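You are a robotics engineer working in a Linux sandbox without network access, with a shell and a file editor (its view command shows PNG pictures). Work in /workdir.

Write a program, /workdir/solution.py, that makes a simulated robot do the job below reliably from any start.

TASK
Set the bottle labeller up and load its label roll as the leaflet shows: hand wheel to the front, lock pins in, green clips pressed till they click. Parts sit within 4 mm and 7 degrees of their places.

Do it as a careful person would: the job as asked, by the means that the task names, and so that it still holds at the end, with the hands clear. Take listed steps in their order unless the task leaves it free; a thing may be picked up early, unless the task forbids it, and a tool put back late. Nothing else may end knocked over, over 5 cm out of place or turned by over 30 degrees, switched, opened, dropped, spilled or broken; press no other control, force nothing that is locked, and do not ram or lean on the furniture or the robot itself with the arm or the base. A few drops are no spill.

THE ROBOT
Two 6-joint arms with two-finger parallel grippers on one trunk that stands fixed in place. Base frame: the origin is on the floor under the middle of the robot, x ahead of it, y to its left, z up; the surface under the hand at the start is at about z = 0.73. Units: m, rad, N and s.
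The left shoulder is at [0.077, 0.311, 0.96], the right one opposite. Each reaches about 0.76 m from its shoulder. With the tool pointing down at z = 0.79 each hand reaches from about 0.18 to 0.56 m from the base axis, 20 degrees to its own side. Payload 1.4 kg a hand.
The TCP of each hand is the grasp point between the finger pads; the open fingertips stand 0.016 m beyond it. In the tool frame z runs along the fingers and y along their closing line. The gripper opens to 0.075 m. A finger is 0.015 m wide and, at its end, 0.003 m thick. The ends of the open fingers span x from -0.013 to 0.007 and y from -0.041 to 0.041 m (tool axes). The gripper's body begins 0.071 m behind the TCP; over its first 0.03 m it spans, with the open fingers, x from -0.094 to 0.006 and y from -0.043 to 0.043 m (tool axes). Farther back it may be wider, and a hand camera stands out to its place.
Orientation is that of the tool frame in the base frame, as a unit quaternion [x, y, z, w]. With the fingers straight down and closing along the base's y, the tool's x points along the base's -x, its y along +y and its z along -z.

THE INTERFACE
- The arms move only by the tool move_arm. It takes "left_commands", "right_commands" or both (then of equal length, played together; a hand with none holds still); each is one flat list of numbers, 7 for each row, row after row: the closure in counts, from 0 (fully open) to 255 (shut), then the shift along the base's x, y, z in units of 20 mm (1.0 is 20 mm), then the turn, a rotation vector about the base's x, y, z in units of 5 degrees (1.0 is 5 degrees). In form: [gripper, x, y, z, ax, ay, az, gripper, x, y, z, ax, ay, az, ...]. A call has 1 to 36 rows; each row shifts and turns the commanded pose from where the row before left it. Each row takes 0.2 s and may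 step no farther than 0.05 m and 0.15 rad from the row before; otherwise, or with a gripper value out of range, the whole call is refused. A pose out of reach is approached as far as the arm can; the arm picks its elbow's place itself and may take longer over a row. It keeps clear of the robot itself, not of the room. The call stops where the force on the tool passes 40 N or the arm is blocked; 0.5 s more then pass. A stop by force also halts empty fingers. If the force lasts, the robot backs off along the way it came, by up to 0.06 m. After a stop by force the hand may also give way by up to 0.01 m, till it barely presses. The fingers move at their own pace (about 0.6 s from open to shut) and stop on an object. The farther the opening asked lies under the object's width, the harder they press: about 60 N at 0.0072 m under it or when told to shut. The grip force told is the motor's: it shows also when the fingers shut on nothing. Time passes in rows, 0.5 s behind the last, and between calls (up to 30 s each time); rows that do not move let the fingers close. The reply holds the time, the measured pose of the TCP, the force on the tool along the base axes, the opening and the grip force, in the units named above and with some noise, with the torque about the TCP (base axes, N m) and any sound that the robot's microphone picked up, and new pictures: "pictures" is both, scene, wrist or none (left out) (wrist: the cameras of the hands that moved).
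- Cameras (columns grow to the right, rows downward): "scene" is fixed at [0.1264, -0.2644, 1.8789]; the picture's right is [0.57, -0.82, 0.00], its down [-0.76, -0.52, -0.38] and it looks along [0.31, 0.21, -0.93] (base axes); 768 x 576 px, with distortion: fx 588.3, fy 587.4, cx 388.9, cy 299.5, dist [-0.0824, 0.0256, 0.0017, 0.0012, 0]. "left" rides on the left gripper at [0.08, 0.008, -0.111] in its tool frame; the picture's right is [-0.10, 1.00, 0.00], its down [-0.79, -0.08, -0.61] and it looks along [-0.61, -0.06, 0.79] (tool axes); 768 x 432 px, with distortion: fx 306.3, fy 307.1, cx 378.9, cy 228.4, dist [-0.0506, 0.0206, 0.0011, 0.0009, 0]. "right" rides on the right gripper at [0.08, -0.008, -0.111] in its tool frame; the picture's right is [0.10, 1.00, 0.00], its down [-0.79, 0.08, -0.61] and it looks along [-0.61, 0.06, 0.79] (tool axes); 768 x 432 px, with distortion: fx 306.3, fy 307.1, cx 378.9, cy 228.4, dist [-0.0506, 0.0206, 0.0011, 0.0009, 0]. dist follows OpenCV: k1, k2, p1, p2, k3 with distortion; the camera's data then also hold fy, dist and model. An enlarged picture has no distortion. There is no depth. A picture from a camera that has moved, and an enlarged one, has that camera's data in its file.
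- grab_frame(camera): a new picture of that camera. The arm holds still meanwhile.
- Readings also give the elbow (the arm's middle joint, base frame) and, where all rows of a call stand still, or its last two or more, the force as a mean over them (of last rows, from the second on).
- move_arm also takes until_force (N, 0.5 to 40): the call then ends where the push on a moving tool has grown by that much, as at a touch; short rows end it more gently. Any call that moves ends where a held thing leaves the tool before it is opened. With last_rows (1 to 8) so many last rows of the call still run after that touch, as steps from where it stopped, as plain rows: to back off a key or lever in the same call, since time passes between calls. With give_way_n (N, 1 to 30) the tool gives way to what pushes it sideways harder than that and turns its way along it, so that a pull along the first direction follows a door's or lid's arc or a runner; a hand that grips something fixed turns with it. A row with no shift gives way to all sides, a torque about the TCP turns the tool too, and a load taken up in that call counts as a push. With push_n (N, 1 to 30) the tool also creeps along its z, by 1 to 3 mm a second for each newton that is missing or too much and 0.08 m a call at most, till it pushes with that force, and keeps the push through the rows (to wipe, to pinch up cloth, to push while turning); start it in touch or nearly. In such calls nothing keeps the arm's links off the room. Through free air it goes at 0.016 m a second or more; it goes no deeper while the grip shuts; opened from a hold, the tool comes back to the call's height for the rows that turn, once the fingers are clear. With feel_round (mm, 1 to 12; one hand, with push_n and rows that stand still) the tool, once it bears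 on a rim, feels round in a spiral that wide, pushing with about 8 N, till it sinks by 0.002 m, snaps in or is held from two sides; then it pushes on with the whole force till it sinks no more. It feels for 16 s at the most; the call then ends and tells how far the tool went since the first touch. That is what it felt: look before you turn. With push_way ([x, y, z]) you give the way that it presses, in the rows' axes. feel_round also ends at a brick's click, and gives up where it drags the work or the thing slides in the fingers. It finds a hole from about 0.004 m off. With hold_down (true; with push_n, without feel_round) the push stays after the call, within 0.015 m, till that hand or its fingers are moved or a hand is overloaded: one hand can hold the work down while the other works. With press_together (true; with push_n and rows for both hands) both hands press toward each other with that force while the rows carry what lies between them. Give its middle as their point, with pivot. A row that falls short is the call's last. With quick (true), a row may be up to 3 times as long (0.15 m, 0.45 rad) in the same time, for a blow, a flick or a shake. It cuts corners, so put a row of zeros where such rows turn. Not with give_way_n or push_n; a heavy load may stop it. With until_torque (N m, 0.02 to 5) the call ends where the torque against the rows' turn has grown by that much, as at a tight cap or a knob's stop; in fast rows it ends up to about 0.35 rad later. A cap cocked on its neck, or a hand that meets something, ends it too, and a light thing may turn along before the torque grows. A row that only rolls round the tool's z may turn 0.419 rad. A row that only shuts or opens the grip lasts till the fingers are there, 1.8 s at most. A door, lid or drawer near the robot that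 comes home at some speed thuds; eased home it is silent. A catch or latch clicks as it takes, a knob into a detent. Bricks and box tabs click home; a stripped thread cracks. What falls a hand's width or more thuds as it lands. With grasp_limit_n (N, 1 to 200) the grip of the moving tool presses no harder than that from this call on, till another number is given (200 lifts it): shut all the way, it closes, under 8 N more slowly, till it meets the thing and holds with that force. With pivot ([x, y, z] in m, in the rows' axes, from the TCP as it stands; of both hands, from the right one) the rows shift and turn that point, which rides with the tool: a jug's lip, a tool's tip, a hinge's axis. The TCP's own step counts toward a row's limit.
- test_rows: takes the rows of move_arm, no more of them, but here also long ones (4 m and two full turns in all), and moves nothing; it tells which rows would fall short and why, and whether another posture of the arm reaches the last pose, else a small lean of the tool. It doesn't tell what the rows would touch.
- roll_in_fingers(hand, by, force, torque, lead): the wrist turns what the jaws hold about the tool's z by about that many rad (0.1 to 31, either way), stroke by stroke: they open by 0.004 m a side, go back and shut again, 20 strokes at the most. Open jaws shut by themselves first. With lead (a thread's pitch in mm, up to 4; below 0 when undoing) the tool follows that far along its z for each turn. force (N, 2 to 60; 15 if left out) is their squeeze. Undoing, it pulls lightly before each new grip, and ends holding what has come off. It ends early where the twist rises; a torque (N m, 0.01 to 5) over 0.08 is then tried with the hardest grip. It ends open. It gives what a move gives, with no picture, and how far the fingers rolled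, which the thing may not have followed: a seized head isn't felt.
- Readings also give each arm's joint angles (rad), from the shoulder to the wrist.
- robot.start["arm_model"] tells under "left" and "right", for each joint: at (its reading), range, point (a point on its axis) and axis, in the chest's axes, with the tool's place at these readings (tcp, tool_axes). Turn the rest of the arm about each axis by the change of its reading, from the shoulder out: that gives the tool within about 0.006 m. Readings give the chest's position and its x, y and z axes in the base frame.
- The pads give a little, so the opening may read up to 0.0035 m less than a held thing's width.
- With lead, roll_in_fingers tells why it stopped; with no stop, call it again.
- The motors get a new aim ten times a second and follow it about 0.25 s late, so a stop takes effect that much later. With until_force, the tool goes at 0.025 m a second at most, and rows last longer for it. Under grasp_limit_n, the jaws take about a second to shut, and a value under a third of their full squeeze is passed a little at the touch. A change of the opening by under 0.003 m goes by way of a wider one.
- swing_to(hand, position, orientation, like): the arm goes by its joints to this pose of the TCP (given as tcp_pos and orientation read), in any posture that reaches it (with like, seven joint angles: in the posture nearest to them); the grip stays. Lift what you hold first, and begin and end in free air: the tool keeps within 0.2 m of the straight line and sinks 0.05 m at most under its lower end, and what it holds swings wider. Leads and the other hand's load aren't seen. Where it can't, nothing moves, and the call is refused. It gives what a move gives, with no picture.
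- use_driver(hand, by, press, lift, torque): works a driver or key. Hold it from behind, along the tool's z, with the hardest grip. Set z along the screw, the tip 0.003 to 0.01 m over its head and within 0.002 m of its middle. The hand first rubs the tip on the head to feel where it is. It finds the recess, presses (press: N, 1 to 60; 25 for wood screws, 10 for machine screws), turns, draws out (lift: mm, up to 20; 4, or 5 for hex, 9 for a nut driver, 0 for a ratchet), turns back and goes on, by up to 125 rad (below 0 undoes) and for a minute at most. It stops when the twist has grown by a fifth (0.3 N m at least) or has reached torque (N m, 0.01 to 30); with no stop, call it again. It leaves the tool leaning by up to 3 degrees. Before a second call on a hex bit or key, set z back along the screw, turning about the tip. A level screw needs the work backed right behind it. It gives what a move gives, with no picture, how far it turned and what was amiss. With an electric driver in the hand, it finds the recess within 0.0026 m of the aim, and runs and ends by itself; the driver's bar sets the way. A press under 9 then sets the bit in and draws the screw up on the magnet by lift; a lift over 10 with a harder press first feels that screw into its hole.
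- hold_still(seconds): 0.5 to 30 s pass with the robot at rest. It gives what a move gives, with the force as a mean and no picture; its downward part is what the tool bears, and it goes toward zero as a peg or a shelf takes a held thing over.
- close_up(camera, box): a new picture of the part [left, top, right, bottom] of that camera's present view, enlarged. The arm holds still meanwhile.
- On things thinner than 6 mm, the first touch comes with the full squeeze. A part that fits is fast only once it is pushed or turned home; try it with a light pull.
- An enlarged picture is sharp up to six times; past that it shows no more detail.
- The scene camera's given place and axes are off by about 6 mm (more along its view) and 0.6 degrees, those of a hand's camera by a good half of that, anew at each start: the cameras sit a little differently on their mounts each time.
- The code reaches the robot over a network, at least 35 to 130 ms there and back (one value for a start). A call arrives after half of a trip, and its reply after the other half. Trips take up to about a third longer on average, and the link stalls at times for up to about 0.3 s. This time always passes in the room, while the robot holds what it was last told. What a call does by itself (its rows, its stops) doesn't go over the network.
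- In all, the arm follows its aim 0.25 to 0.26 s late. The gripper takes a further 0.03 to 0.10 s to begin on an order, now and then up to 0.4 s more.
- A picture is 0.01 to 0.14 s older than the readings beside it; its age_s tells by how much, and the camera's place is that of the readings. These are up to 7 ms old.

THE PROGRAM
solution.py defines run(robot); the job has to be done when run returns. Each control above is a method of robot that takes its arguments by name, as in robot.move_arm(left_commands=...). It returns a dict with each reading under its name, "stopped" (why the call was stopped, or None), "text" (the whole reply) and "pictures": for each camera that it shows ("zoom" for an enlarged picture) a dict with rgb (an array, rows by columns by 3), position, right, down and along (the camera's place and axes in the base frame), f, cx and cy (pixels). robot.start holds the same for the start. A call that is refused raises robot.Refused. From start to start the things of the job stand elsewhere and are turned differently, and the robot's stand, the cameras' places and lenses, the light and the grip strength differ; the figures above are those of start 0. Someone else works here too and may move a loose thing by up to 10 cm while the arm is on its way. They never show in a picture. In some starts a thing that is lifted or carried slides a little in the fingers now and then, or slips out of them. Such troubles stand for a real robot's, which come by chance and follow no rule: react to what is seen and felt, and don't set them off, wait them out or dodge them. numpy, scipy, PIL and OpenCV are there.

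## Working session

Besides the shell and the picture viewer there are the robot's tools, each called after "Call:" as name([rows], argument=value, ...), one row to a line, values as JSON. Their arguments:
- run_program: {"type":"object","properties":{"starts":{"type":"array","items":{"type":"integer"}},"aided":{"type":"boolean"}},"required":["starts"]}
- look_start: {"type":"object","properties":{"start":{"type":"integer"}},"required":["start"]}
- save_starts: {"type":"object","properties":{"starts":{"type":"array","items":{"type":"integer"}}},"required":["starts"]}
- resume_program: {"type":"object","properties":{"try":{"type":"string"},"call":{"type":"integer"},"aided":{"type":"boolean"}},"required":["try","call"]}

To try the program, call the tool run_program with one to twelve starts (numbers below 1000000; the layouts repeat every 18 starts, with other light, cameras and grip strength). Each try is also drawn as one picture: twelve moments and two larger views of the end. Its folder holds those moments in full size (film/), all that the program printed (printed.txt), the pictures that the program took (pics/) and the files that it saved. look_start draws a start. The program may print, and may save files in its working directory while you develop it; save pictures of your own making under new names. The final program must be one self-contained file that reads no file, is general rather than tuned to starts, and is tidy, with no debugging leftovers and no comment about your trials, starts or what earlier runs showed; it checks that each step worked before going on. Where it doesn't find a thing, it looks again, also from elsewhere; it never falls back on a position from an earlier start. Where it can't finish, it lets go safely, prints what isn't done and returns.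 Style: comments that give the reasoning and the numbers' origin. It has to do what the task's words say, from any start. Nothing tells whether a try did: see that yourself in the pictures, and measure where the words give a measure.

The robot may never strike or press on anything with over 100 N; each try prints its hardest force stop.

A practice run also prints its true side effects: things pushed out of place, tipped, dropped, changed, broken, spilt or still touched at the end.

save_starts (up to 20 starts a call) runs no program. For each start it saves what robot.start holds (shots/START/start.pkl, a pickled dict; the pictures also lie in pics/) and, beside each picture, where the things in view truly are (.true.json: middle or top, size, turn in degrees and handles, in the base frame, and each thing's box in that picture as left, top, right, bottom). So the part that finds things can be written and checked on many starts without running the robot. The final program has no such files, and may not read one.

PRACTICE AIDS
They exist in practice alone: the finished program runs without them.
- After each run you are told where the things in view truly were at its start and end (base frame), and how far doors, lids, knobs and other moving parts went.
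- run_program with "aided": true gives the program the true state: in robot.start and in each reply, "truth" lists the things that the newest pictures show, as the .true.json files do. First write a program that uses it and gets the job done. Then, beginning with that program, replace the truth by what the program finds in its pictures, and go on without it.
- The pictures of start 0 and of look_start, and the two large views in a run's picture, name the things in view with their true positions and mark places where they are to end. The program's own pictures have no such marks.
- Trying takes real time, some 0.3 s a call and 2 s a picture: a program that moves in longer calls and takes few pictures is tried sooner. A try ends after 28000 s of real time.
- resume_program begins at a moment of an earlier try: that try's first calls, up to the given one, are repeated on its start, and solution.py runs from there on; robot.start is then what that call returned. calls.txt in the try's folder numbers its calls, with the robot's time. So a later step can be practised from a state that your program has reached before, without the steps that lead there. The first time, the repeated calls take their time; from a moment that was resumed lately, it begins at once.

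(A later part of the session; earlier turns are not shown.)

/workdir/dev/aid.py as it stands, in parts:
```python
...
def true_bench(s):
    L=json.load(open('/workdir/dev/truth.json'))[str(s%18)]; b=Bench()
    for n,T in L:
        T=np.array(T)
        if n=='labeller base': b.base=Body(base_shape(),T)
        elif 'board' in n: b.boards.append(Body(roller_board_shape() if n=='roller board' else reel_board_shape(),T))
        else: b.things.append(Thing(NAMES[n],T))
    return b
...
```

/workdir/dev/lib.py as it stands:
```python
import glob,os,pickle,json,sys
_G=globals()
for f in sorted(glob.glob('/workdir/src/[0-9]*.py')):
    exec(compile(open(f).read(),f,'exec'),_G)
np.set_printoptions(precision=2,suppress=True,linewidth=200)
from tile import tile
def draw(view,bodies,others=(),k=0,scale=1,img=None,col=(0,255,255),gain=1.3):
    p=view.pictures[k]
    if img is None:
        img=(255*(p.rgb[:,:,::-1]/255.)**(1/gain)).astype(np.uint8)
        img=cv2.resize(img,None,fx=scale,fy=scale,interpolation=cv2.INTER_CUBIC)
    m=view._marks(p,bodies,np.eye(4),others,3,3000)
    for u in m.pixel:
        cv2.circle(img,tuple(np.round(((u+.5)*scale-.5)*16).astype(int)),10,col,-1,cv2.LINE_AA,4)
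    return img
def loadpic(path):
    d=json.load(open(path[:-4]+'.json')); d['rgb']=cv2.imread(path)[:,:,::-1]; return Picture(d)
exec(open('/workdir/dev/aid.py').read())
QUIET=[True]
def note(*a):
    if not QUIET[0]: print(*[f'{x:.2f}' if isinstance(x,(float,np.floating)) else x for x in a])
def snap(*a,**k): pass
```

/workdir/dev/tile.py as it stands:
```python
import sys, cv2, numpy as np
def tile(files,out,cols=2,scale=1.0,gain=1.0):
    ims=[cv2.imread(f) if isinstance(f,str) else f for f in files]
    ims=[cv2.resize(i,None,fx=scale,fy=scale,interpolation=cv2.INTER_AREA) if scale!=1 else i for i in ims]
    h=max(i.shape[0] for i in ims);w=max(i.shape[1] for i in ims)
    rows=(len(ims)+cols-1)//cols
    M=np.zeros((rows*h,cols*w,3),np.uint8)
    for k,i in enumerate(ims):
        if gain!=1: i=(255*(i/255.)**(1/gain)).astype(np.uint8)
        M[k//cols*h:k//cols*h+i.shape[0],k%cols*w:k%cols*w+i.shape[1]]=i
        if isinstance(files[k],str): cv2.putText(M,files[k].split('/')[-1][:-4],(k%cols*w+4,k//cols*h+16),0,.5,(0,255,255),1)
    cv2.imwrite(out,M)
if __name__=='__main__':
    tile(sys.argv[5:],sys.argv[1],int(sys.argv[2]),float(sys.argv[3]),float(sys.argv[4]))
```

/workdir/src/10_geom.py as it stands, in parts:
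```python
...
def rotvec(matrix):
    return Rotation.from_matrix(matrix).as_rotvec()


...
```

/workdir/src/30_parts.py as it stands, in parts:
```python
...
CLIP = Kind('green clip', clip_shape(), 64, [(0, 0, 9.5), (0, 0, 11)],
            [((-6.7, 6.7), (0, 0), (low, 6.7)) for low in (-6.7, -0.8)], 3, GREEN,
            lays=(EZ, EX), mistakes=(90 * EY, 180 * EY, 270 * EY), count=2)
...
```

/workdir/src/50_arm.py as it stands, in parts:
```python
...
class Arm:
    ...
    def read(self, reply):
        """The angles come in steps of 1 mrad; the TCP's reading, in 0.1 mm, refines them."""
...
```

View /workdir/runs/031_start110/film.png

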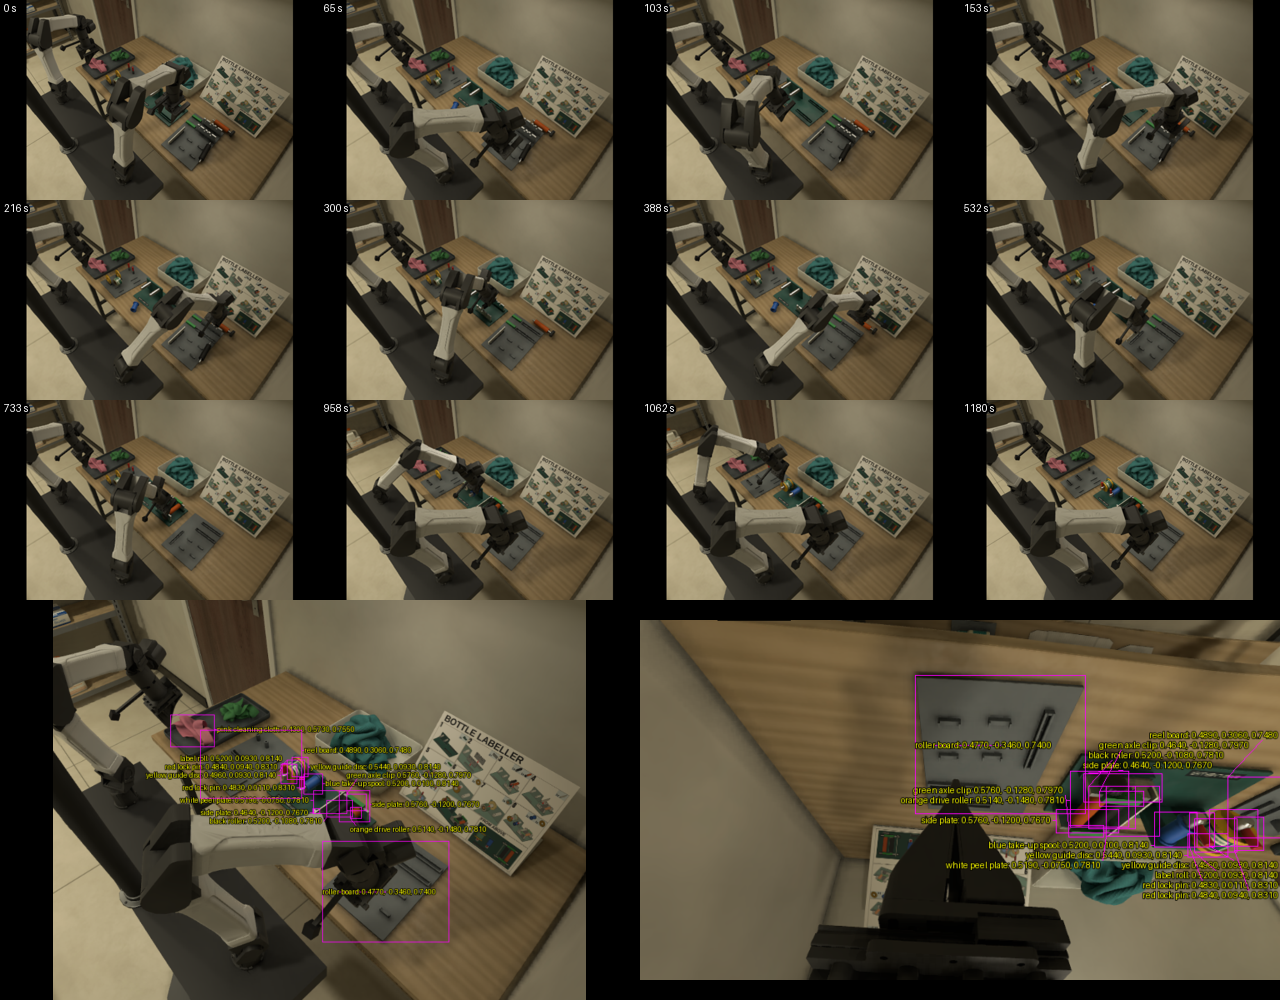

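```bash
cd /workdir; grep -n -E "FOUND|MISHAP|route|checkpoint (p_|m_)|sight green" runs/031_start109/log.txt | sed -e 's/  */ /g; s/\[ /[/g' | cut -c1-170 | head -50; cd dev; python3 - <<'E'
from lib import *
for t in true_bench(1).things:
    if t.kind is CLIP: print(t.T[:3,3],np.degrees(rotvec(t.T[:3,:3])))
E
cd ..; grep -B7 "slipped out" runs/025*/log.txt runs/031*/log.txt runs/023*/log.txt | sed -e 's/  */ /g; s/\[ /[/g; s/runs.//; s/log.txt//' | cut -c1-190
```

```text
12:FOUND label roll [493.6 235.3 767. ] TRUE
18:FOUND spool [338.9 109.5 754.5] TRUE
21:FOUND black roller [351.3 -49.7 743.3] TRUE
26:FOUND orange roller [476.7 -458.3 751.5] TRUE
28:sight green clip 0.88 216 score 60.40 seen 0.54 tint 0.98 0.06 [549.4 -278.9 745.3] [-0.2 0.9 -2.1 -1. 4.2 -1.6]
29:FOUND green clip [547.3 -279.6 746.9] TRUE
31:sight green clip 0.85 139 score 34.60 seen 0.45 tint 0.99 0.05 [612.9 -249.2 744.9] [-1.5 0.8 -1.8 4.7 2.5 1.6]
32:FOUND green clip [612.9 -249.2 744.9] TRUE
34:route rear side plate 0.22 right rear side plate
44:sight green clip 0.89 245 score 72.00 seen 0.78 tint 0.98 0.01 [551.5 -278.7 744.8] [4.4 0.8 -2.1 -3.1 1. -3.8]
90:== checkpoint p_rear_side_plate call 77 t 156.20 cpu 79 22:52:53
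91:route front side plate 0.22 right front side plate
138:== checkpoint p_front_side_plate call 120 t 209.60 cpu 92 22:54:23
139:route black roller 0.06 right black roller
197:== checkpoint p_black_roller call 177 t 277.70 cpu 106 22:56:15
198:route orange roller 0.49 right orange roller
253:== checkpoint p_orange_roller call 248 t 363.80 cpu 122 22:58:52
254:route peel plate 0.00 right peel plate
306:== checkpoint p_peel_plate call 298 t 428.60 cpu 136 23:01:06
307:route rear clip 1.29 right rear clip
312:sight green clip 0.97 382 score 141.80 seen 0.78 tint 1.00 0.08 [550.1 -278.4 744.4] [0.6 -0.8 -0.7 -0.4 0.4 -0.6]
315:sight green clip 0.90 320 score 96.00 seen 0.85 tint 0.95 0.02 [614.8 -248.9 744.6] [3.6 -1. -0.3 -0.5 -1.5 -0.3]
320:sight green clip 0.98 397 score 150.80 seen 0.77 tint 1.00 0.07 [550.2 -278.4 744.6] [0.9 0.1 -0.4 -0.1 -0.9 -0.1]
507:MISHAP rear clip the green clip does not go in
508:== checkpoint m_rear_clip call 630 t 828.00 cpu 179 23:15:27
533:sight green clip 0.98 402 score 153.80 seen 0.77 tint 1.00 0.07 [550.3 -278.1 744.4] [0.6 0.4 -0.5 0.4 -1.2 -0.7]
536:route rear clip 1.33 right rear clip
541:sight green clip 0.98 392 score 147.80 seen 0.77 tint 1.00 0.07 [549.8 -278.2 744.5] [0.9 -0. -0.7 -0.3 2. -0.5]
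544:sight green clip 0.91 307 score 93.80 seen 0.85 tint 0.93 0.01 [615.7 -248.9 744.2] [1.6 0.3 -0.8 -0. -0.3 0.2]
549:sight green clip 0.97 397 score 147.80 seen 0.77 tint 1.00 0.05 [550.1 -278.1 744.6] [0.9 0.2 -0.4 -0.1 -0.9 -0. ]
724:MISHAP rear clip the green clip does not go in
725:== checkpoint m_rear_clip call 954 t 1209.30 cpu 225 23:29:24
751:sight green clip 0.98 397 score 150.80 seen 0.78 tint 1.00 0.06 [548.6 -277.5 744.6] [-0.8 0.7 -0.3 0. 0.6 -0.2]
754:route rear clip 1.23 right rear clip
759:sight green clip 0.98 389 score 147.60 seen 0.77 tint 1.00 0.08 [548.4 -277.6 744.6] [0.3 -0.1 -0.3 -0. 0.4 -0.1]
762:sight green clip 0.87 279 score 76.60 seen 0.86 tint 0.96 0.02 [614.6 -249.3 744.7] [0.8 0.2 -0.4 -0.2 -0.1 -0.6]
767:sight green clip 0.97 391 score 144.40 seen 0.78 tint 1.00 0.04 [548.7 -277.5 744.6] [1. 0.2 -0.4 -0. -0.9 0. ]
878:sight green clip 0.97 392 score 146.80 seen 0.76 tint 0.76 0.06 [579.2 -130. 797.2] [2. -0.3 0.7 0.2 -0.8 0.6]
887:sight green clip 0.95 385 score 135.00 seen 0.73 tint 0.88 0.02 [575.5 -129.6 796.2] [-3.7 0.4 -1. 0.6 -2.9 0.6]
890:== checkpoint p_rear_clip call 1159 t 1465.30 cpu 266 23:36:58
891:route front clip inf None front clip
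892:MISHAP front clip the green clip lies so that no hand can take it
893:== checkpoint m_front_clip call 1159 t 1465.30 cpu 344 23:38:17
898:sight green clip 0.47 152 score -20.20 seen 1.00 tint 0.88 0.11 [690.6 512.7 741.7] [1.1 -0. -0.3 0.2 -1.1 -1.9]
902:sight green clip 0.86 295 score 76.00 seen 0.86 tint 0.98 0.07 [616.2 -248.2 744.3] [1.1 0.5 -1.4 0.8 0.9 3. ]
903:FOUND green clip [615.5 -248.2 744.8] TRUE
904:route front clip inf None front clip
905:MISHAP front clip the green clip lies so that no hand can take it
906:== checkpoint m_front_clip call 1176 t 1530.80 cpu 417 23:40:46
909:sight green clip 0.89 184 score 52.60 seen 0.68 tint 0.94 0.00 [615.9 -247.9 745.3] [1.4 -0.9 -0.5 1. 1. 0.2]
[ 0.6 -0.3  0.7] [0. 0. 0.]
[ 0.6 -0.2  0.7] [  0.   0. 149.]
025_start10/-bearings 0.95 1049 [-0.6 2.1 1.5 -0. 0.3 -0.2]
025_start10/-sight orange roller 0.85 822 score 0.79 seen 1.00 tint 0.76 0.00 [358.8 -448.2 753. ] [-1.4 1.3 1.7 0.2 0.1 -0.3]
025_start10/- snap 30
025_start10/-close in True [1.1 -1.5 1.5 0.1 0. -0. ]
025_start10/-close in True [0.8 -1. 0.2 0.3 0.2 0.1]
025_start10/-gap 27.40 53.80
025_start10/-STOPPED stopped in row 8 (right hand): the held thing left the tool; the commanded pose is now the measured one
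025_start10/:MISHAP orange roller the orange roller slipped out of the fingers
--
025_start17/-close in True [0.8 0.4 -0.8 -0.1 -0.5 0.2]
025_start17/-gap 55.60 55.10
025_start17/-held 0.98 778 [-0.2 -0.1 -0.1 0. 0.1 0.1]
025_start17/- snap 73
025_start17/-== checkpoint t_label_roll call 503 t 694.80 cpu 160 19:53:17
025_start17/-STOPPED stopped in row 17 (left hand): the held thing left the tool; the commanded pose is now the measured one
025_start17/-HEARD 'thud'
025_start17/:MISHAP label roll the label roll slipped out of the fingers
--
031_start100/- truth-est [-3.7 0.9 0. ] elbow 2.12
031_start100/-held 0.98 444 [0.2 0. -0. 0. 0.8 -0.2]
031_start100/-bearings 0.79 846 [-0.5 -2. -0.1 0.1 -0.1 -0.3]
031_start100/- snap 75
031_start100/- truth-est [-4.3 0.9 -0.3] elbow 2.05
031_start100/-line up [-88.2 -1.6 -0.9 0. 0.7 -0.3]
031_start100/-STOPPED stopped in row 2 (left hand): the held thing left the tool; the commanded pose is now the measured one
031_start100/:MISHAP inner disc the guide disc slipped out of the fingers
--
031_start107/-close in True [0.8 0.5 -1.1 -0.1 -0.4 0. ]
031_start107/-close in True [0.4 -0.2 -0.2 -0.1 -0.6 -0.1]
031_start107/-gap 55.30 55.10
031_start107/-held 0.96 761 [-1. -0.1 0.6 0. 0.5 0.5]
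031_start107/- snap 76
031_start107/-== checkpoint t_label_roll call 540 t 708.10 cpu 193 23:09:53
031_start107/-STOPPED stopped in row 8 (left hand): the held thing left the tool; the commanded pose is now the measured one
031_start107/:MISHAP label roll the label roll slipped out of the fingers
```

```bash
cd /workdir; sed -n '320,420p;835,892p' runs/031_start109/log.txt | grep -v -E "^(held|bearings|  snap|fingers|ways)" | sed -e 's/  */ /g; s/\[ /[/g' | cut -c1-120
```

```text
sight green clip 0.98 397 score 150.80 seen 0.77 tint 1.00 0.07 [550.2 -278.4 744.6] [0.9 0.1 -0.4 -0.1 -0.9 -0.1]
close in True [0.8 0.9 -0.6 -0.2 0. 0.2]
close in True [1.1 0.6 0.4 -0.1 -0.4 0.2]
gap 62.50 54.90
== checkpoint t_rear_clip call 314 t 457.70 cpu 147 23:02:02
 truth-est [0.1 1.4 0.6] elbow 1.08
 truth-est [0.6 1.3 0.1] elbow 1.14
line up [5.2 2.5 19.4 0.2 5.8 -0.9]
 truth-est [0.7 1.1 0.3] elbow 1.14
line up [4.1 0.7 10.2 0. 6.7 -0.5]
engaged [3.2 0.1 5.1 -0.3 7.1 -0.5]
shoved 3 -5 6 0.5 [1.3 1.1 6.2 0.2 4.5 0.1]
shoved 3 -5 6 0.5 [-0. 1.1 5.2 -0. 4.9 0.2]
shoved 3 -5 6 0.5 [-0.7 0.7 5.2 -0.2 5. 0.2]
shoved 0 0 0 1.5 [4.1 0.6 6.2 0.2 -1. -0.3]
shoved 0 0 0 3.0 [3.8 -1.6 5.3 -0.2 -0.7 -0.2]
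shoved 3 -5 0 0.5 [0.6 0.1 6.1 0.2 -1.1 -0. ]
shoved 3 -5 0 0.5 [-0.2 0.1 5.7 0. -1. 0.1]
shoved 3 -5 0 0.5 [-1. 0.4 5.2 -0.1 -0.8 0.1]
shoved 0 0 0 1.5 [3.7 -2. 5.4 0.1 -1. -0.4]
shoved 0 0 0 3.0 [1.7 0.4 5. -0.1 -0.8 0.1]
shoved 3 5 0 0.5 [5.8 -3. 5.4 -0.1 -0.3 -0.5]
shoved 0 0 0 1.5 [6. -0.3 5.4 0. -1.1 -0.3]
shoved 0 0 0 3.0 [5.6 -0.5 5. -0.2 -1.1 -0.2]
 truth-est [-0.5 2.1 0.9] elbow 1.40
seen [7.3 -1.3 5.6 0.4 -2.5 0.4]
 truth-est [0.1 1.5 0.5] elbow 1.13
line up [2.8 -1.7 17.1 -0.4 7. -1.1]
 truth-est [0.8 1.9 -0. ] elbow 1.13
line up [5. 0.9 10.6 -0.1 7. -0.5]
 truth-est [0.5 1.4 -0.1] elbow 1.12
line up [4.3 0.4 10.6 -0.2 7.3 -0.4]
 truth-est [0.7 1.8 -0.1] elbow 1.12
line up [4.1 0.9 9.6 0.1 7.4 -0.2]
engaged [4.8 0.8 5.2 -0.2 7.7 -0.3]
shoved 3 -5 6 0.5 [1.9 1.6 6. 0.4 4.8 0. ]
shoved 3 -5 6 0.5 [0.6 1.6 5.2 0.1 5. 0.2]
shoved 3 -5 6 0.5 [-0.4 1.4 4.9 -0.1 5.3 0.4]
shoved 0 0 0 1.5 [4.8 0.9 6.3 0.3 -0.8 -0.2]
shoved 0 0 0 3.0 [4.6 0.5 5.3 0. -0.7 0.1]
shoved 3 -5 0 0.5 [2.4 1.1 6.2 0.4 -1.2 -0.1]
shoved 3 -5 0 0.5 [0.9 1. 6. 0.2 -0.9 0.1]
shoved 3 -5 0 0.5 [-0.1 1.4 5.5 0. -0.7 0.4]
shoved 0 0 0 1.5 [4.8 -1.2 5.5 0. -1. -0.3]
shoved 0 0 0 3.0 [2.8 1.3 5. -0.1 -0.8 0.2]
shoved 3 5 0 0.5 [7.1 -0.5 5.5 -0.1 -0.2 -0.3]
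shoved 0 0 0 1.5 [7. 1.8 5.8 0.2 -1.4 -0.1]
shoved 0 0 0 3.0 [7.5 -0.4 5. 0. -1.3 -0.2]
 truth-est [-0.4 2. 0.9] elbow 1.39
seen [9.2 0.8 5.6 0.4 -3. 0.8]
 truth-est [1.3 1.9 -0.1] elbow 1.12
line up [2.5 -0.1 16.7 -0.4 7.3 -0.9]
 truth-est [1.1 1.8 0.3] elbow 1.13
line up [3.7 0.9 9.3 -0.3 7.3 -0.1]
 truth-est [1. 1.3 0.4] elbow 1.11
line up [5.8 1.5 12.1 -0.3 7.1 -0.1]
 truth-est [1. 2.1 -0.3] elbow 1.12
line up [4.9 0.7 10.9 -0.3 7.3 -0.5]
engaged [5.7 0.2 5. -0.7 7.6 -0.1]
shoved 2 -5 0 0.5 [0.1 1. 4.9 -0.1 -0.8 0.1]
shoved 2 -5 0 0.5 [-0.4 1.1 4.6 -0.1 -0.7 0.1]
shoved 0 0 0 1.5 [4.4 -1. 4.9 0. -0.9 -0.4]
shoved 0 0 0 3.0 [2.8 1.2 4.6 -0.1 -0.8 -0.1]
shoved 3 5 0 0.5 [7.3 -0.5 4.9 -0.1 -0.3 -0.4]
shoved 0 0 0 1.5 [6. 2. 5.3 0.1 -0.9 -0. ]
shoved 0 0 0 3.0 [6.2 -0.4 4.3 -0.1 -0.8 -0.3]
 truth-est [-2.6 2.7 0.1] elbow 1.70
seen [8.4 0. 7.4 0.2 -15. -0.4]
 truth-est [0.8 1.6 -0.1] elbow 1.18
line up [0.1 -0.9 16.6 -0.3 5.5 -1. ]
 truth-est [0.4 1.7 -0. ] elbow 1.18
line up [3.5 0. 9.6 -0.1 5.5 0.2]
engaged [3.9 -0.1 5.1 -0.2 6. 0.1]
shoved 3 -5 6 0.5 [0.4 1.6 6. 0.3 5.2 0.1]
shoved 3 -5 6 0.5 [-1. 1.1 5.3 0.1 5.5 0.1]
shoved 3 -5 6 0.5 [-1.7 0.7 5.1 0. 5.6 0.2]
shoved 0 0 0 1.5 [3. 1.3 6.5 0.3 -0.3 0.1]
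shoved 0 0 0 3.0 [2. 0.5 5.6 0.1 0. 0.1]
shoved 4 -5 0 0.5 [-0.5 0.6 6.6 0.4 -0.7 -0.2]
shoved 4 -5 0 0.5 [-1.7 1.1 6. -0. -0.4 0.2]
shoved 4 -5 0 0.5 [-2.1 1.1 5.9 -0. -0.3 0.2]
shoved 0 0 0 1.5 [-0.4 -1.1 2.2 -0.1 0.2 -0.2]
shoved 0 0 0 1.5 [-1.6 0.7 2.2 -0.1 0.2 0. ]
shoved 0 0 0 3.0 [-1.1 -1.3 1.9 -0.2 0.3 -0.1]
shoved -1 0 0 4.0 [-2.1 0.2 1.7 -0.3 0.3 0.1]
 truth-est [-0.9 1.7 0.3] elbow 1.39
seen [0.8 0.1 2.3 -0.1 -1.1 0.6]
sight green clip 0.97 392 score 146.80 seen 0.76 tint 0.76 0.06 [579.2 -130. 797.2] [2. -0.3 0.7 0.2 -0.8 0.6]
FINAL rear clip [2. -0.3 0.7 0.2 -0.8 0.6]
HEARD 'snap'
press 1.50 [-2.6, -0.9, 5.1] [-0.9 -1.1 5.7]
sight green clip 0.95 385 score 135.00 seen 0.73 tint 0.88 0.02 [575.5 -129.6 796.2] [-3.7 0.4 -1. 0.6 -2.9 0.6]
PRESSED True [575.5 -129.6 796.2]
== checkpoint p_rear_clip call 1159 t 1465.30 cpu 266 23:36:58
route front clip inf None front clip
MISHAP front clip the green clip lies so that no hand can take it
```

```bash
cd /workdir; for s in 100 101 102 103 104 105 106 107 108 110 111; do echo "== $s"; awk '/p_peel_plate/{f=1} /p_rear_clip/{f=0} f' runs/031_start$s/log.txt | grep -E "^(engaged|shoved|seen|FINAL|PRESSED|HEARD)" | sed -e 's/  */ /g; s/\[ /[/g' | awk '/^shoved/{printf "(%s,%s|%s %s %s) ", $2,$3,$6,$8,$10; next} /^engaged/{printf "eng%s %s %s ",$2,$4,$6; next} /^seen/{print "SEEN",$2,$3,$4,$6; next} {printf "%s ", $0} END{print ""}' | cut -c1-330 | head -5; done
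```

```text
== 100
eng[-0.7 5.8 0.2 (0,0|[-3.3 -0.9 1.) SEEN [-1.9 -1.6 -0.1 1.6
FINAL place for the green clip [-2. -2.7 0.3 -0.1 0.3 0.4] eng[3.1 4.5 7. (3,-5|[-0.6 6.2 4.8) (3,-5|[-1.7 4.1 5.4) (3,-5|[-3.1 4.1 5.5) (0,0|[-0.7 5.4 0.2) (0,0|[-0.7 3.9 0.3) (2,-5|[-2.1 2.1 -0.7) (2,-5|[-1.8 0.9 -0.4) (-2,0|[-2. -0.7 -0.1) SEEN [-0.7 -0. 1.2 -1.7
FINAL rear clip [0.3 -0.1 1. -0. -1.7 0.4] HEARD 'snap' PRESSED True [578. -128.8 796.2] 
== 101
eng[2.2 3.2 7.3 (1,-5|[0. 7. 4.5) (1,-5|[-1.2 4.1 4.9) (1,-5|[-3.2 3.7 5.3) (0,0|[0.9 7.7 -0.7) (0,0|[0.8 4.2 -0.4) (0,0|[0.4 5. -0.6) (0,0|[0.8 4.2 -0.5) (2,-5|[0.4 8.4 -1.5) (2,-5|[-0.5 5.6 -1.2) (2,-5|[-1.4 5.5 -1.) (0,0|[0. 5.4 -0.8) (0,0|[-1.1 4.7 -0.6) (3,5|[3.4 5.6 -0.2) (0,0|[3.2 5.1 -0.8) (0,0|[3.8 4.5 -0.7) SEEN [4.5 -
eng[2.2 3.5 6.6 (1,-5|[2.3 7.6 4.3) (1,-5|[0. 3.8 4.9) (1,-5|[-2.4 3.3 5.4) (0,0|[1.6 6.9 -0.6) (0,0|[1.1 3.4 -0.3) (0,0|[0.9 4.1 -0.5) (0,0|[1.5 3.3 -0.3) (1,-5|[1.4 7.9 -1.5) (1,-5|[-0.3 4.8 -1.1) (1,-5|[-0.9 4.4 -1.) (0,0|[1.4 4.3 -0.5) (0,0|[0.1 3.3 -0.4) (1,5|[2.9 4.6 0.) (1,5|[8.2 5.7 -1.1) (0,0|[8.2 6.1 -1.9) (0,0|[8. 4.1
eng[2.3 3.1 7.5 (1,-5|[2.1 7.4 4.2) (1,-5|[-2.4 3.5 5.3) (1,-5|[-2.8 3.3 5.5) (0,0|[0.8 6.8 -0.3) (0,0|[0.1 3.3 0.1) (0,0|[-0.1 4.1 -0.1) (0,0|[0.7 3.4 -0.) (1,-5|[1. 7.9 -1.7) (1,-5|[-1.1 5.1 -1.2) (1,-5|[-2.4 4.1 -0.9) (0,0|[0.6 4.4 -0.4) (0,0|[-1. 3.3 -0.1) (1,5|[4.2 4.6 -0.) (0,0|[4.2 4.9 -0.8) (0,0|[4.3 3.6 -0.6) (1,0|[3.2 
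eng[3.5 3.5 6.4 (1,-5|[3.4 7.9 4.2) (1,-5|[-0.5 4. 5.2) (1,-5|[-1.1 3.9 5.5) (0,0|[1.3 7. -0.4) (0,0|[0.7 3.4 -0.) (0,0|[0.3 4.2 -0.2) (0,0|[1.1 3.3 -0.1) (1,-5|[1.4 7.8 -1.3) (1,-5|[-0.5 4.6 -0.8) (1,-5|[-0.9 4.6 -0.7) (0,0|[1.2 4.3 0.) (0,0|[-0. 2.9 0.2) (1,5|[4.8 4.9 0.) (0,0|[4.9 5.6 -0.8) (0,0|[5.3 3.6 -0.6) (0,0|[4.6 4.7 -
eng[2.3 3.4 6.5 (1,-5|[2.4 7.3 4.2) (1,-5|[-0.4 3.8 4.9) (1,-5|[-2. 3.2 5.6) (0,0|[1.8 6.8 -0.3) (0,0|[0.8 3.5 0.1) (0,0|[1.2 4.1 -0.2) (0,0|[1.6 3.5 -0.) (1,-5|[2. 8.2 -1.3) (1,-5|[-1.5 4.7 -0.5) (1,-5|[-0.7 5. -0.5) (0,0|[1.2 4.3 -0.2) (0,0|[1. 3.1 -0.1) (1,5|[4.8 4.4 0.3) (0,0|[4.7 5.8 -0.6) (0,0|[3.9 3.7 -0.5) (0,0|[4.4 4.5 
== 102
eng[3.4 4.4 7. (2,-5|[-0.2 5.5 4.8) (2,-5|[-3.4 3.1 5.5) (0,0|[0.3 1.4 0.1) (0,0|[-0.5 0.2 0.3) (-2,0|[0.1 -0.2 -0.) SEEN [1.2 -0.7 1.5 -1.7
FINAL rear clip [1.3 -0.5 1. 0.1 -1.2 0.1] HEARD 'snap' PRESSED True [577.3 -175.7 796.4] 
== 103
eng[1.8 3.5 6.9 (1,-5|[0. 3.7 4.9) (1,-5|[-1.5 1.4 5.4) (1,-5|[-2.4 1.6 5.3) (0,0|[1.9 3.4 -0.5) (0,0|[0.9 1.3 -0.1) (0,0|[0.4 1.5 -0.2) (0,0|[1.1 0.9 -0.2) (-2,0|[0.4 0.6 -0.1) SEEN [1.2 -1. 2.3 2.3
FINAL rear clip [2.6 -0.5 0.8 0.3 -0.1 0.1] HEARD 'snap' PRESSED True [574.6 -234.9 795.9] 
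== 104
eng[4.4 3.3 5.4 (1,-5|[2.2 5.9 4.7) (1,-5|[-2.9 3.5 5.7) (1,-5|[-3.1 3.1 6.1) (0,0|[1.6 2.1 0.3) (0,0|[0.1 -0.1 0.6) (-2,0|[0.5 -0.4 0.5) SEEN [1.7 -0.8 1.2 1.
FINAL rear clip [0.7 -0.4 0.9 0.4 -1.7 0.8] HEARD 'snap' PRESSED True [529.9 -27.6 796.2] 
== 105
eng[2. 2.4 7.4 (0,-5|[0.9 5.2 4.8) (0,-5|[-1. 2.2 5.1) (0,-5|[-1.8 2.2 5.3) (0,0|[2.2 4.9 -0.7) (0,0|[0.9 1.7 -0.3) (0,0|[1.1 2.3 -0.4) (0,0|[0.9 1.7 -0.3) (-1,0|[0.8 1.3 -0.3) SEEN [-0.1 -0.8 5.3 2.
eng[2.4 3.4 4.8 (1,-5|[-0.3 5.3 4.8) (1,-5|[-2.3 2.9 5.1) (1,-5|[-3.9 2.1 5.7) (0,0|[-0.3 3.2 -0.1) (0,0|[-1.1 -0.1 0.3) (-2,0|[-1.8 -0.6 0.3) SEEN [-0.1 -0.5 2.6 1.9
FINAL rear clip [-0.4 -0.5 1.1 0.4 -2.7 0.6] HEARD 'snap' PRESSED True [574.8 -179.3 796.4] 
== 106
eng[-3.3 3. 1.8 (0,0|[-5.9 -0.3 1.6) SEEN [-6.2 -1.7 0.8 2.
FINAL place for the green clip [-3.8 -5. -0. 0.7 -0.5 1.2] eng[2.5 3.4 7. (1,-5|[-0.1 6.6 4.7) (1,-5|[-1. 4.1 5.) (1,-5|[-1.9 3.7 5.1) (0,0|[2.5 7.3 -0.8) (0,0|[1.3 4.5 -0.4) (0,0|[1.6 5. -0.5) (0,0|[1.5 4.4 -0.4) (2,-5|[-0.1 7.7 -1.) (2,-5|[-4.3 2.5 -0.3) (0,0|[0.3 1.1 -0.1) (0,0|[-1.4 0.1 0.1) (-2,0|[-0.5 -0.4 0.2) SEEN [0.6 -
FINAL rear clip [1.6 -0.6 0.9 0.2 -0.3 0.6] HEARD 'snap' PRESSED True [584.1 -126.9 796.1] 
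== 107
eng[1.6 3.3 7.1 (1,-5|[0.6 3.9 4.8) (1,-5|[-1.4 1.1 5.2) (1,-5|[-1.8 0.7 5.2) (-2,0|[-0.6 1.8 -0.1) SEEN [0.5 -0.4 2. 2.4
FINAL rear clip [0.8 -0.8 1.1 0.4 -1.5 -0.1] HEARD 'snap' PRESSED True [570.7 -231.7 796.4] 
== 108
eng[2.7 3.5 6.6 (1,-5|[-0. 5.6 5.) (1,-5|[-2.5 3.3 5.6) (1,-5|[-3.9 2.8 5.9) (0,0|[0.5 1. 0.) HEARD 'snap' (-2,0|[0.1 -2.1 0.3) SEEN [1.8 -0.3 -0.6 -0.3
FINAL rear clip [1.4 -0.4 -0.3 0.7 -1. 0.5] 
== 110
eng[2.4 4.5 7.1 (3,-5|[1.1 7. 4.5) (3,-5|[-0.9 5. 4.9) (3,-5|[-1.3 4.5 5.) (0,0|[1.6 6.6 -0.5) (0,0|[1.4 4.6 -0.4) (0,0|[1.3 5.1 -0.5) (0,0|[1.9 4.6 -0.5) (3,-5|[-1.8 6.2 -0.9) (3,-5|[-3.2 4.1 -0.6) (0,0|[-0.2 1.3 -0.4) (0,0|[-0.9 1.5 -0.3) (0,0|[-0.7 0.5 -0.1) (-2,0|[-1.9 0.4 -0.1) SEEN [0.3 -0.7 2. -1.8
FINAL rear clip [1.7 -0.7 0.9 0.2 -1.3 0.6] HEARD 'snap' PRESSED True [578.2 -126.8 796.4] 
== 111
eng[2.7 3.9 5.9 (2,-5|[0.9 5.7 4.7) (2,-5|[-3.3 2.6 5.6) (0,0|[-0.1 3.4 -0.) (0,0|[-0.8 1.7 0.3) (-1,0|[-1.1 1.5 0.2) SEEN [0.4 -0.4 2.5 1.4
FINAL rear clip [1.1 -0.4 1.4 0.3 -1.6 0.4] HEARD 'snap' PRESSED True [569.6 -230.4 796.5] 
```

```bash
cd /workdir/dev; python3 - <<'E'
from lib import *
import re
T=[];F=[]
for d in sorted(glob.glob('/workdir/runs/0[23]*_start*')):
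    try: L=open(d+'/log.txt').read().split('\n')
    except OSError: continue
    s=int(d.split('start')[-1].split('_')[0]); b=true_bench(s)
    based=False
    for l in L:
        if l.startswith('BASE'): based=True
        if l.startswith('locate'):
            v=[float(x) for x in re.findall(r'-?\d+\.?\d*',l)]
            dd=min(np.linalg.norm(x.T[:3,3]*1e3-v[2:5]) for x in (b.boards if based else [b.base]))
            (T if dd<(10 if based else 45) else F).append((v[0],int(v[1]),based,round(dd),s))
print(len(T),len(F)); print(sorted(T)[:22]); print(sorted(F)[::-1][:22])
E
cd ..; grep -h "^FINAL" runs/025*/log.txt runs/031*/log.txt | sed -e 's/\[/ /; s/\]//' | awk '{n=NF; d=sqrt($(n-5)^2+$(n-4)^2+$(n-3)^2); a=sqrt($(n-2)^2+$(n-1)^2+$n^2); k=$2" "$3; if(k!~/place|inner/ && (d>2.6||a>4)) print k,d,a,$(n-5),$(n-4),$(n-3),$(n-2),$(n-1),$n}' | sort
```

```text
276 168
[(0.25, 273, True, 5, 13), (0.37, 804, True, 4, 104), (0.37, 806, True, 3, 104), (0.37, 814, True, 3, 14), (0.37, 818, True, 3, 14), (0.38, 814, True, 3, 14), (0.38, 815, True, 3, 14), (0.39, 823, True, 4, 108), (0.39, 825, True, 4, 108), (0.44, 198, True, 5, 101), (0.44, 357, True, 5, 3), (0.45, 407, True, 6, 3), (0.45, 534, True, 2, 4), (0.46, 535, True, 2, 4), (0.52, 556, True, 6, 102), (0.54, 579, True, 4, 16), (0.54, 579, True, 4, 16), (0.54, 712, True, 4, 10), (0.54, 715, True, 5, 10), (0.55, 558, True, 7, 106), (0.56, 595, True, 5, 1), (0.56, 595, True, 5, 1)]
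[(0.88, 735, False, 57, 1), (0.88, 735, False, 57, 1), (0.88, 734, False, 52, 109), (0.85, 772, False, 50, 9), (0.85, 731, False, 52, 8), (0.84, 888, False, 49, 108), (0.77, 615, False, 56, 17), (0.74, 621, False, 55, 107), (0.69, 766, True, 15, 6), (0.69, 765, True, 14, 6), (0.68, 731, True, 10, 0), (0.67, 729, True, 11, 0), (0.67, 607, True, 15, 17), (0.67, 596, True, 12, 17), (0.65, 719, True, 10, 2), (0.61, 240, True, 253, 108), (0.57, 526, True, 142, 106), (0.57, 246, True, 192, 14), (0.56, 600, False, 77, 17), (0.56, 259, True, 206, 0), (0.54, 261, True, 206, 0), (0.54, 242, True, 207, 0)]
label roll 4.80104 1.61555 -4.8 0. 0.1 0. 1.5 -0.6
rear clip 2.74408 0.72111 2.5 -0.8 0.8 0.4 0. 0.6
rear clip 2.76586 0.331662 2.6 -0.5 0.8 0.3 -0.1 0.1
rear clip 2.78029 0.787401 2.6 -0.4 0.9 0.1 -0.5 0.6
rear clip 3.0348 0.67082 2.9 -0.4 0.8 0.3 -0. 0.6
rear clip 6.15873 2.52587 -2.9 -0.6 5.4 0.5 -1.8 1.7
right lock 2.56905 7.85175 -1.4 0.8 -2. 0.9 7.8 0.
spool -1.7 2.70185 1.11803 -1.7 0. -2.1 -0. -1.1 -0.2
spool -9.8 9.81733 0.948683 -9.8 0.3 -0.5 -0. -0.9 -0.3
```

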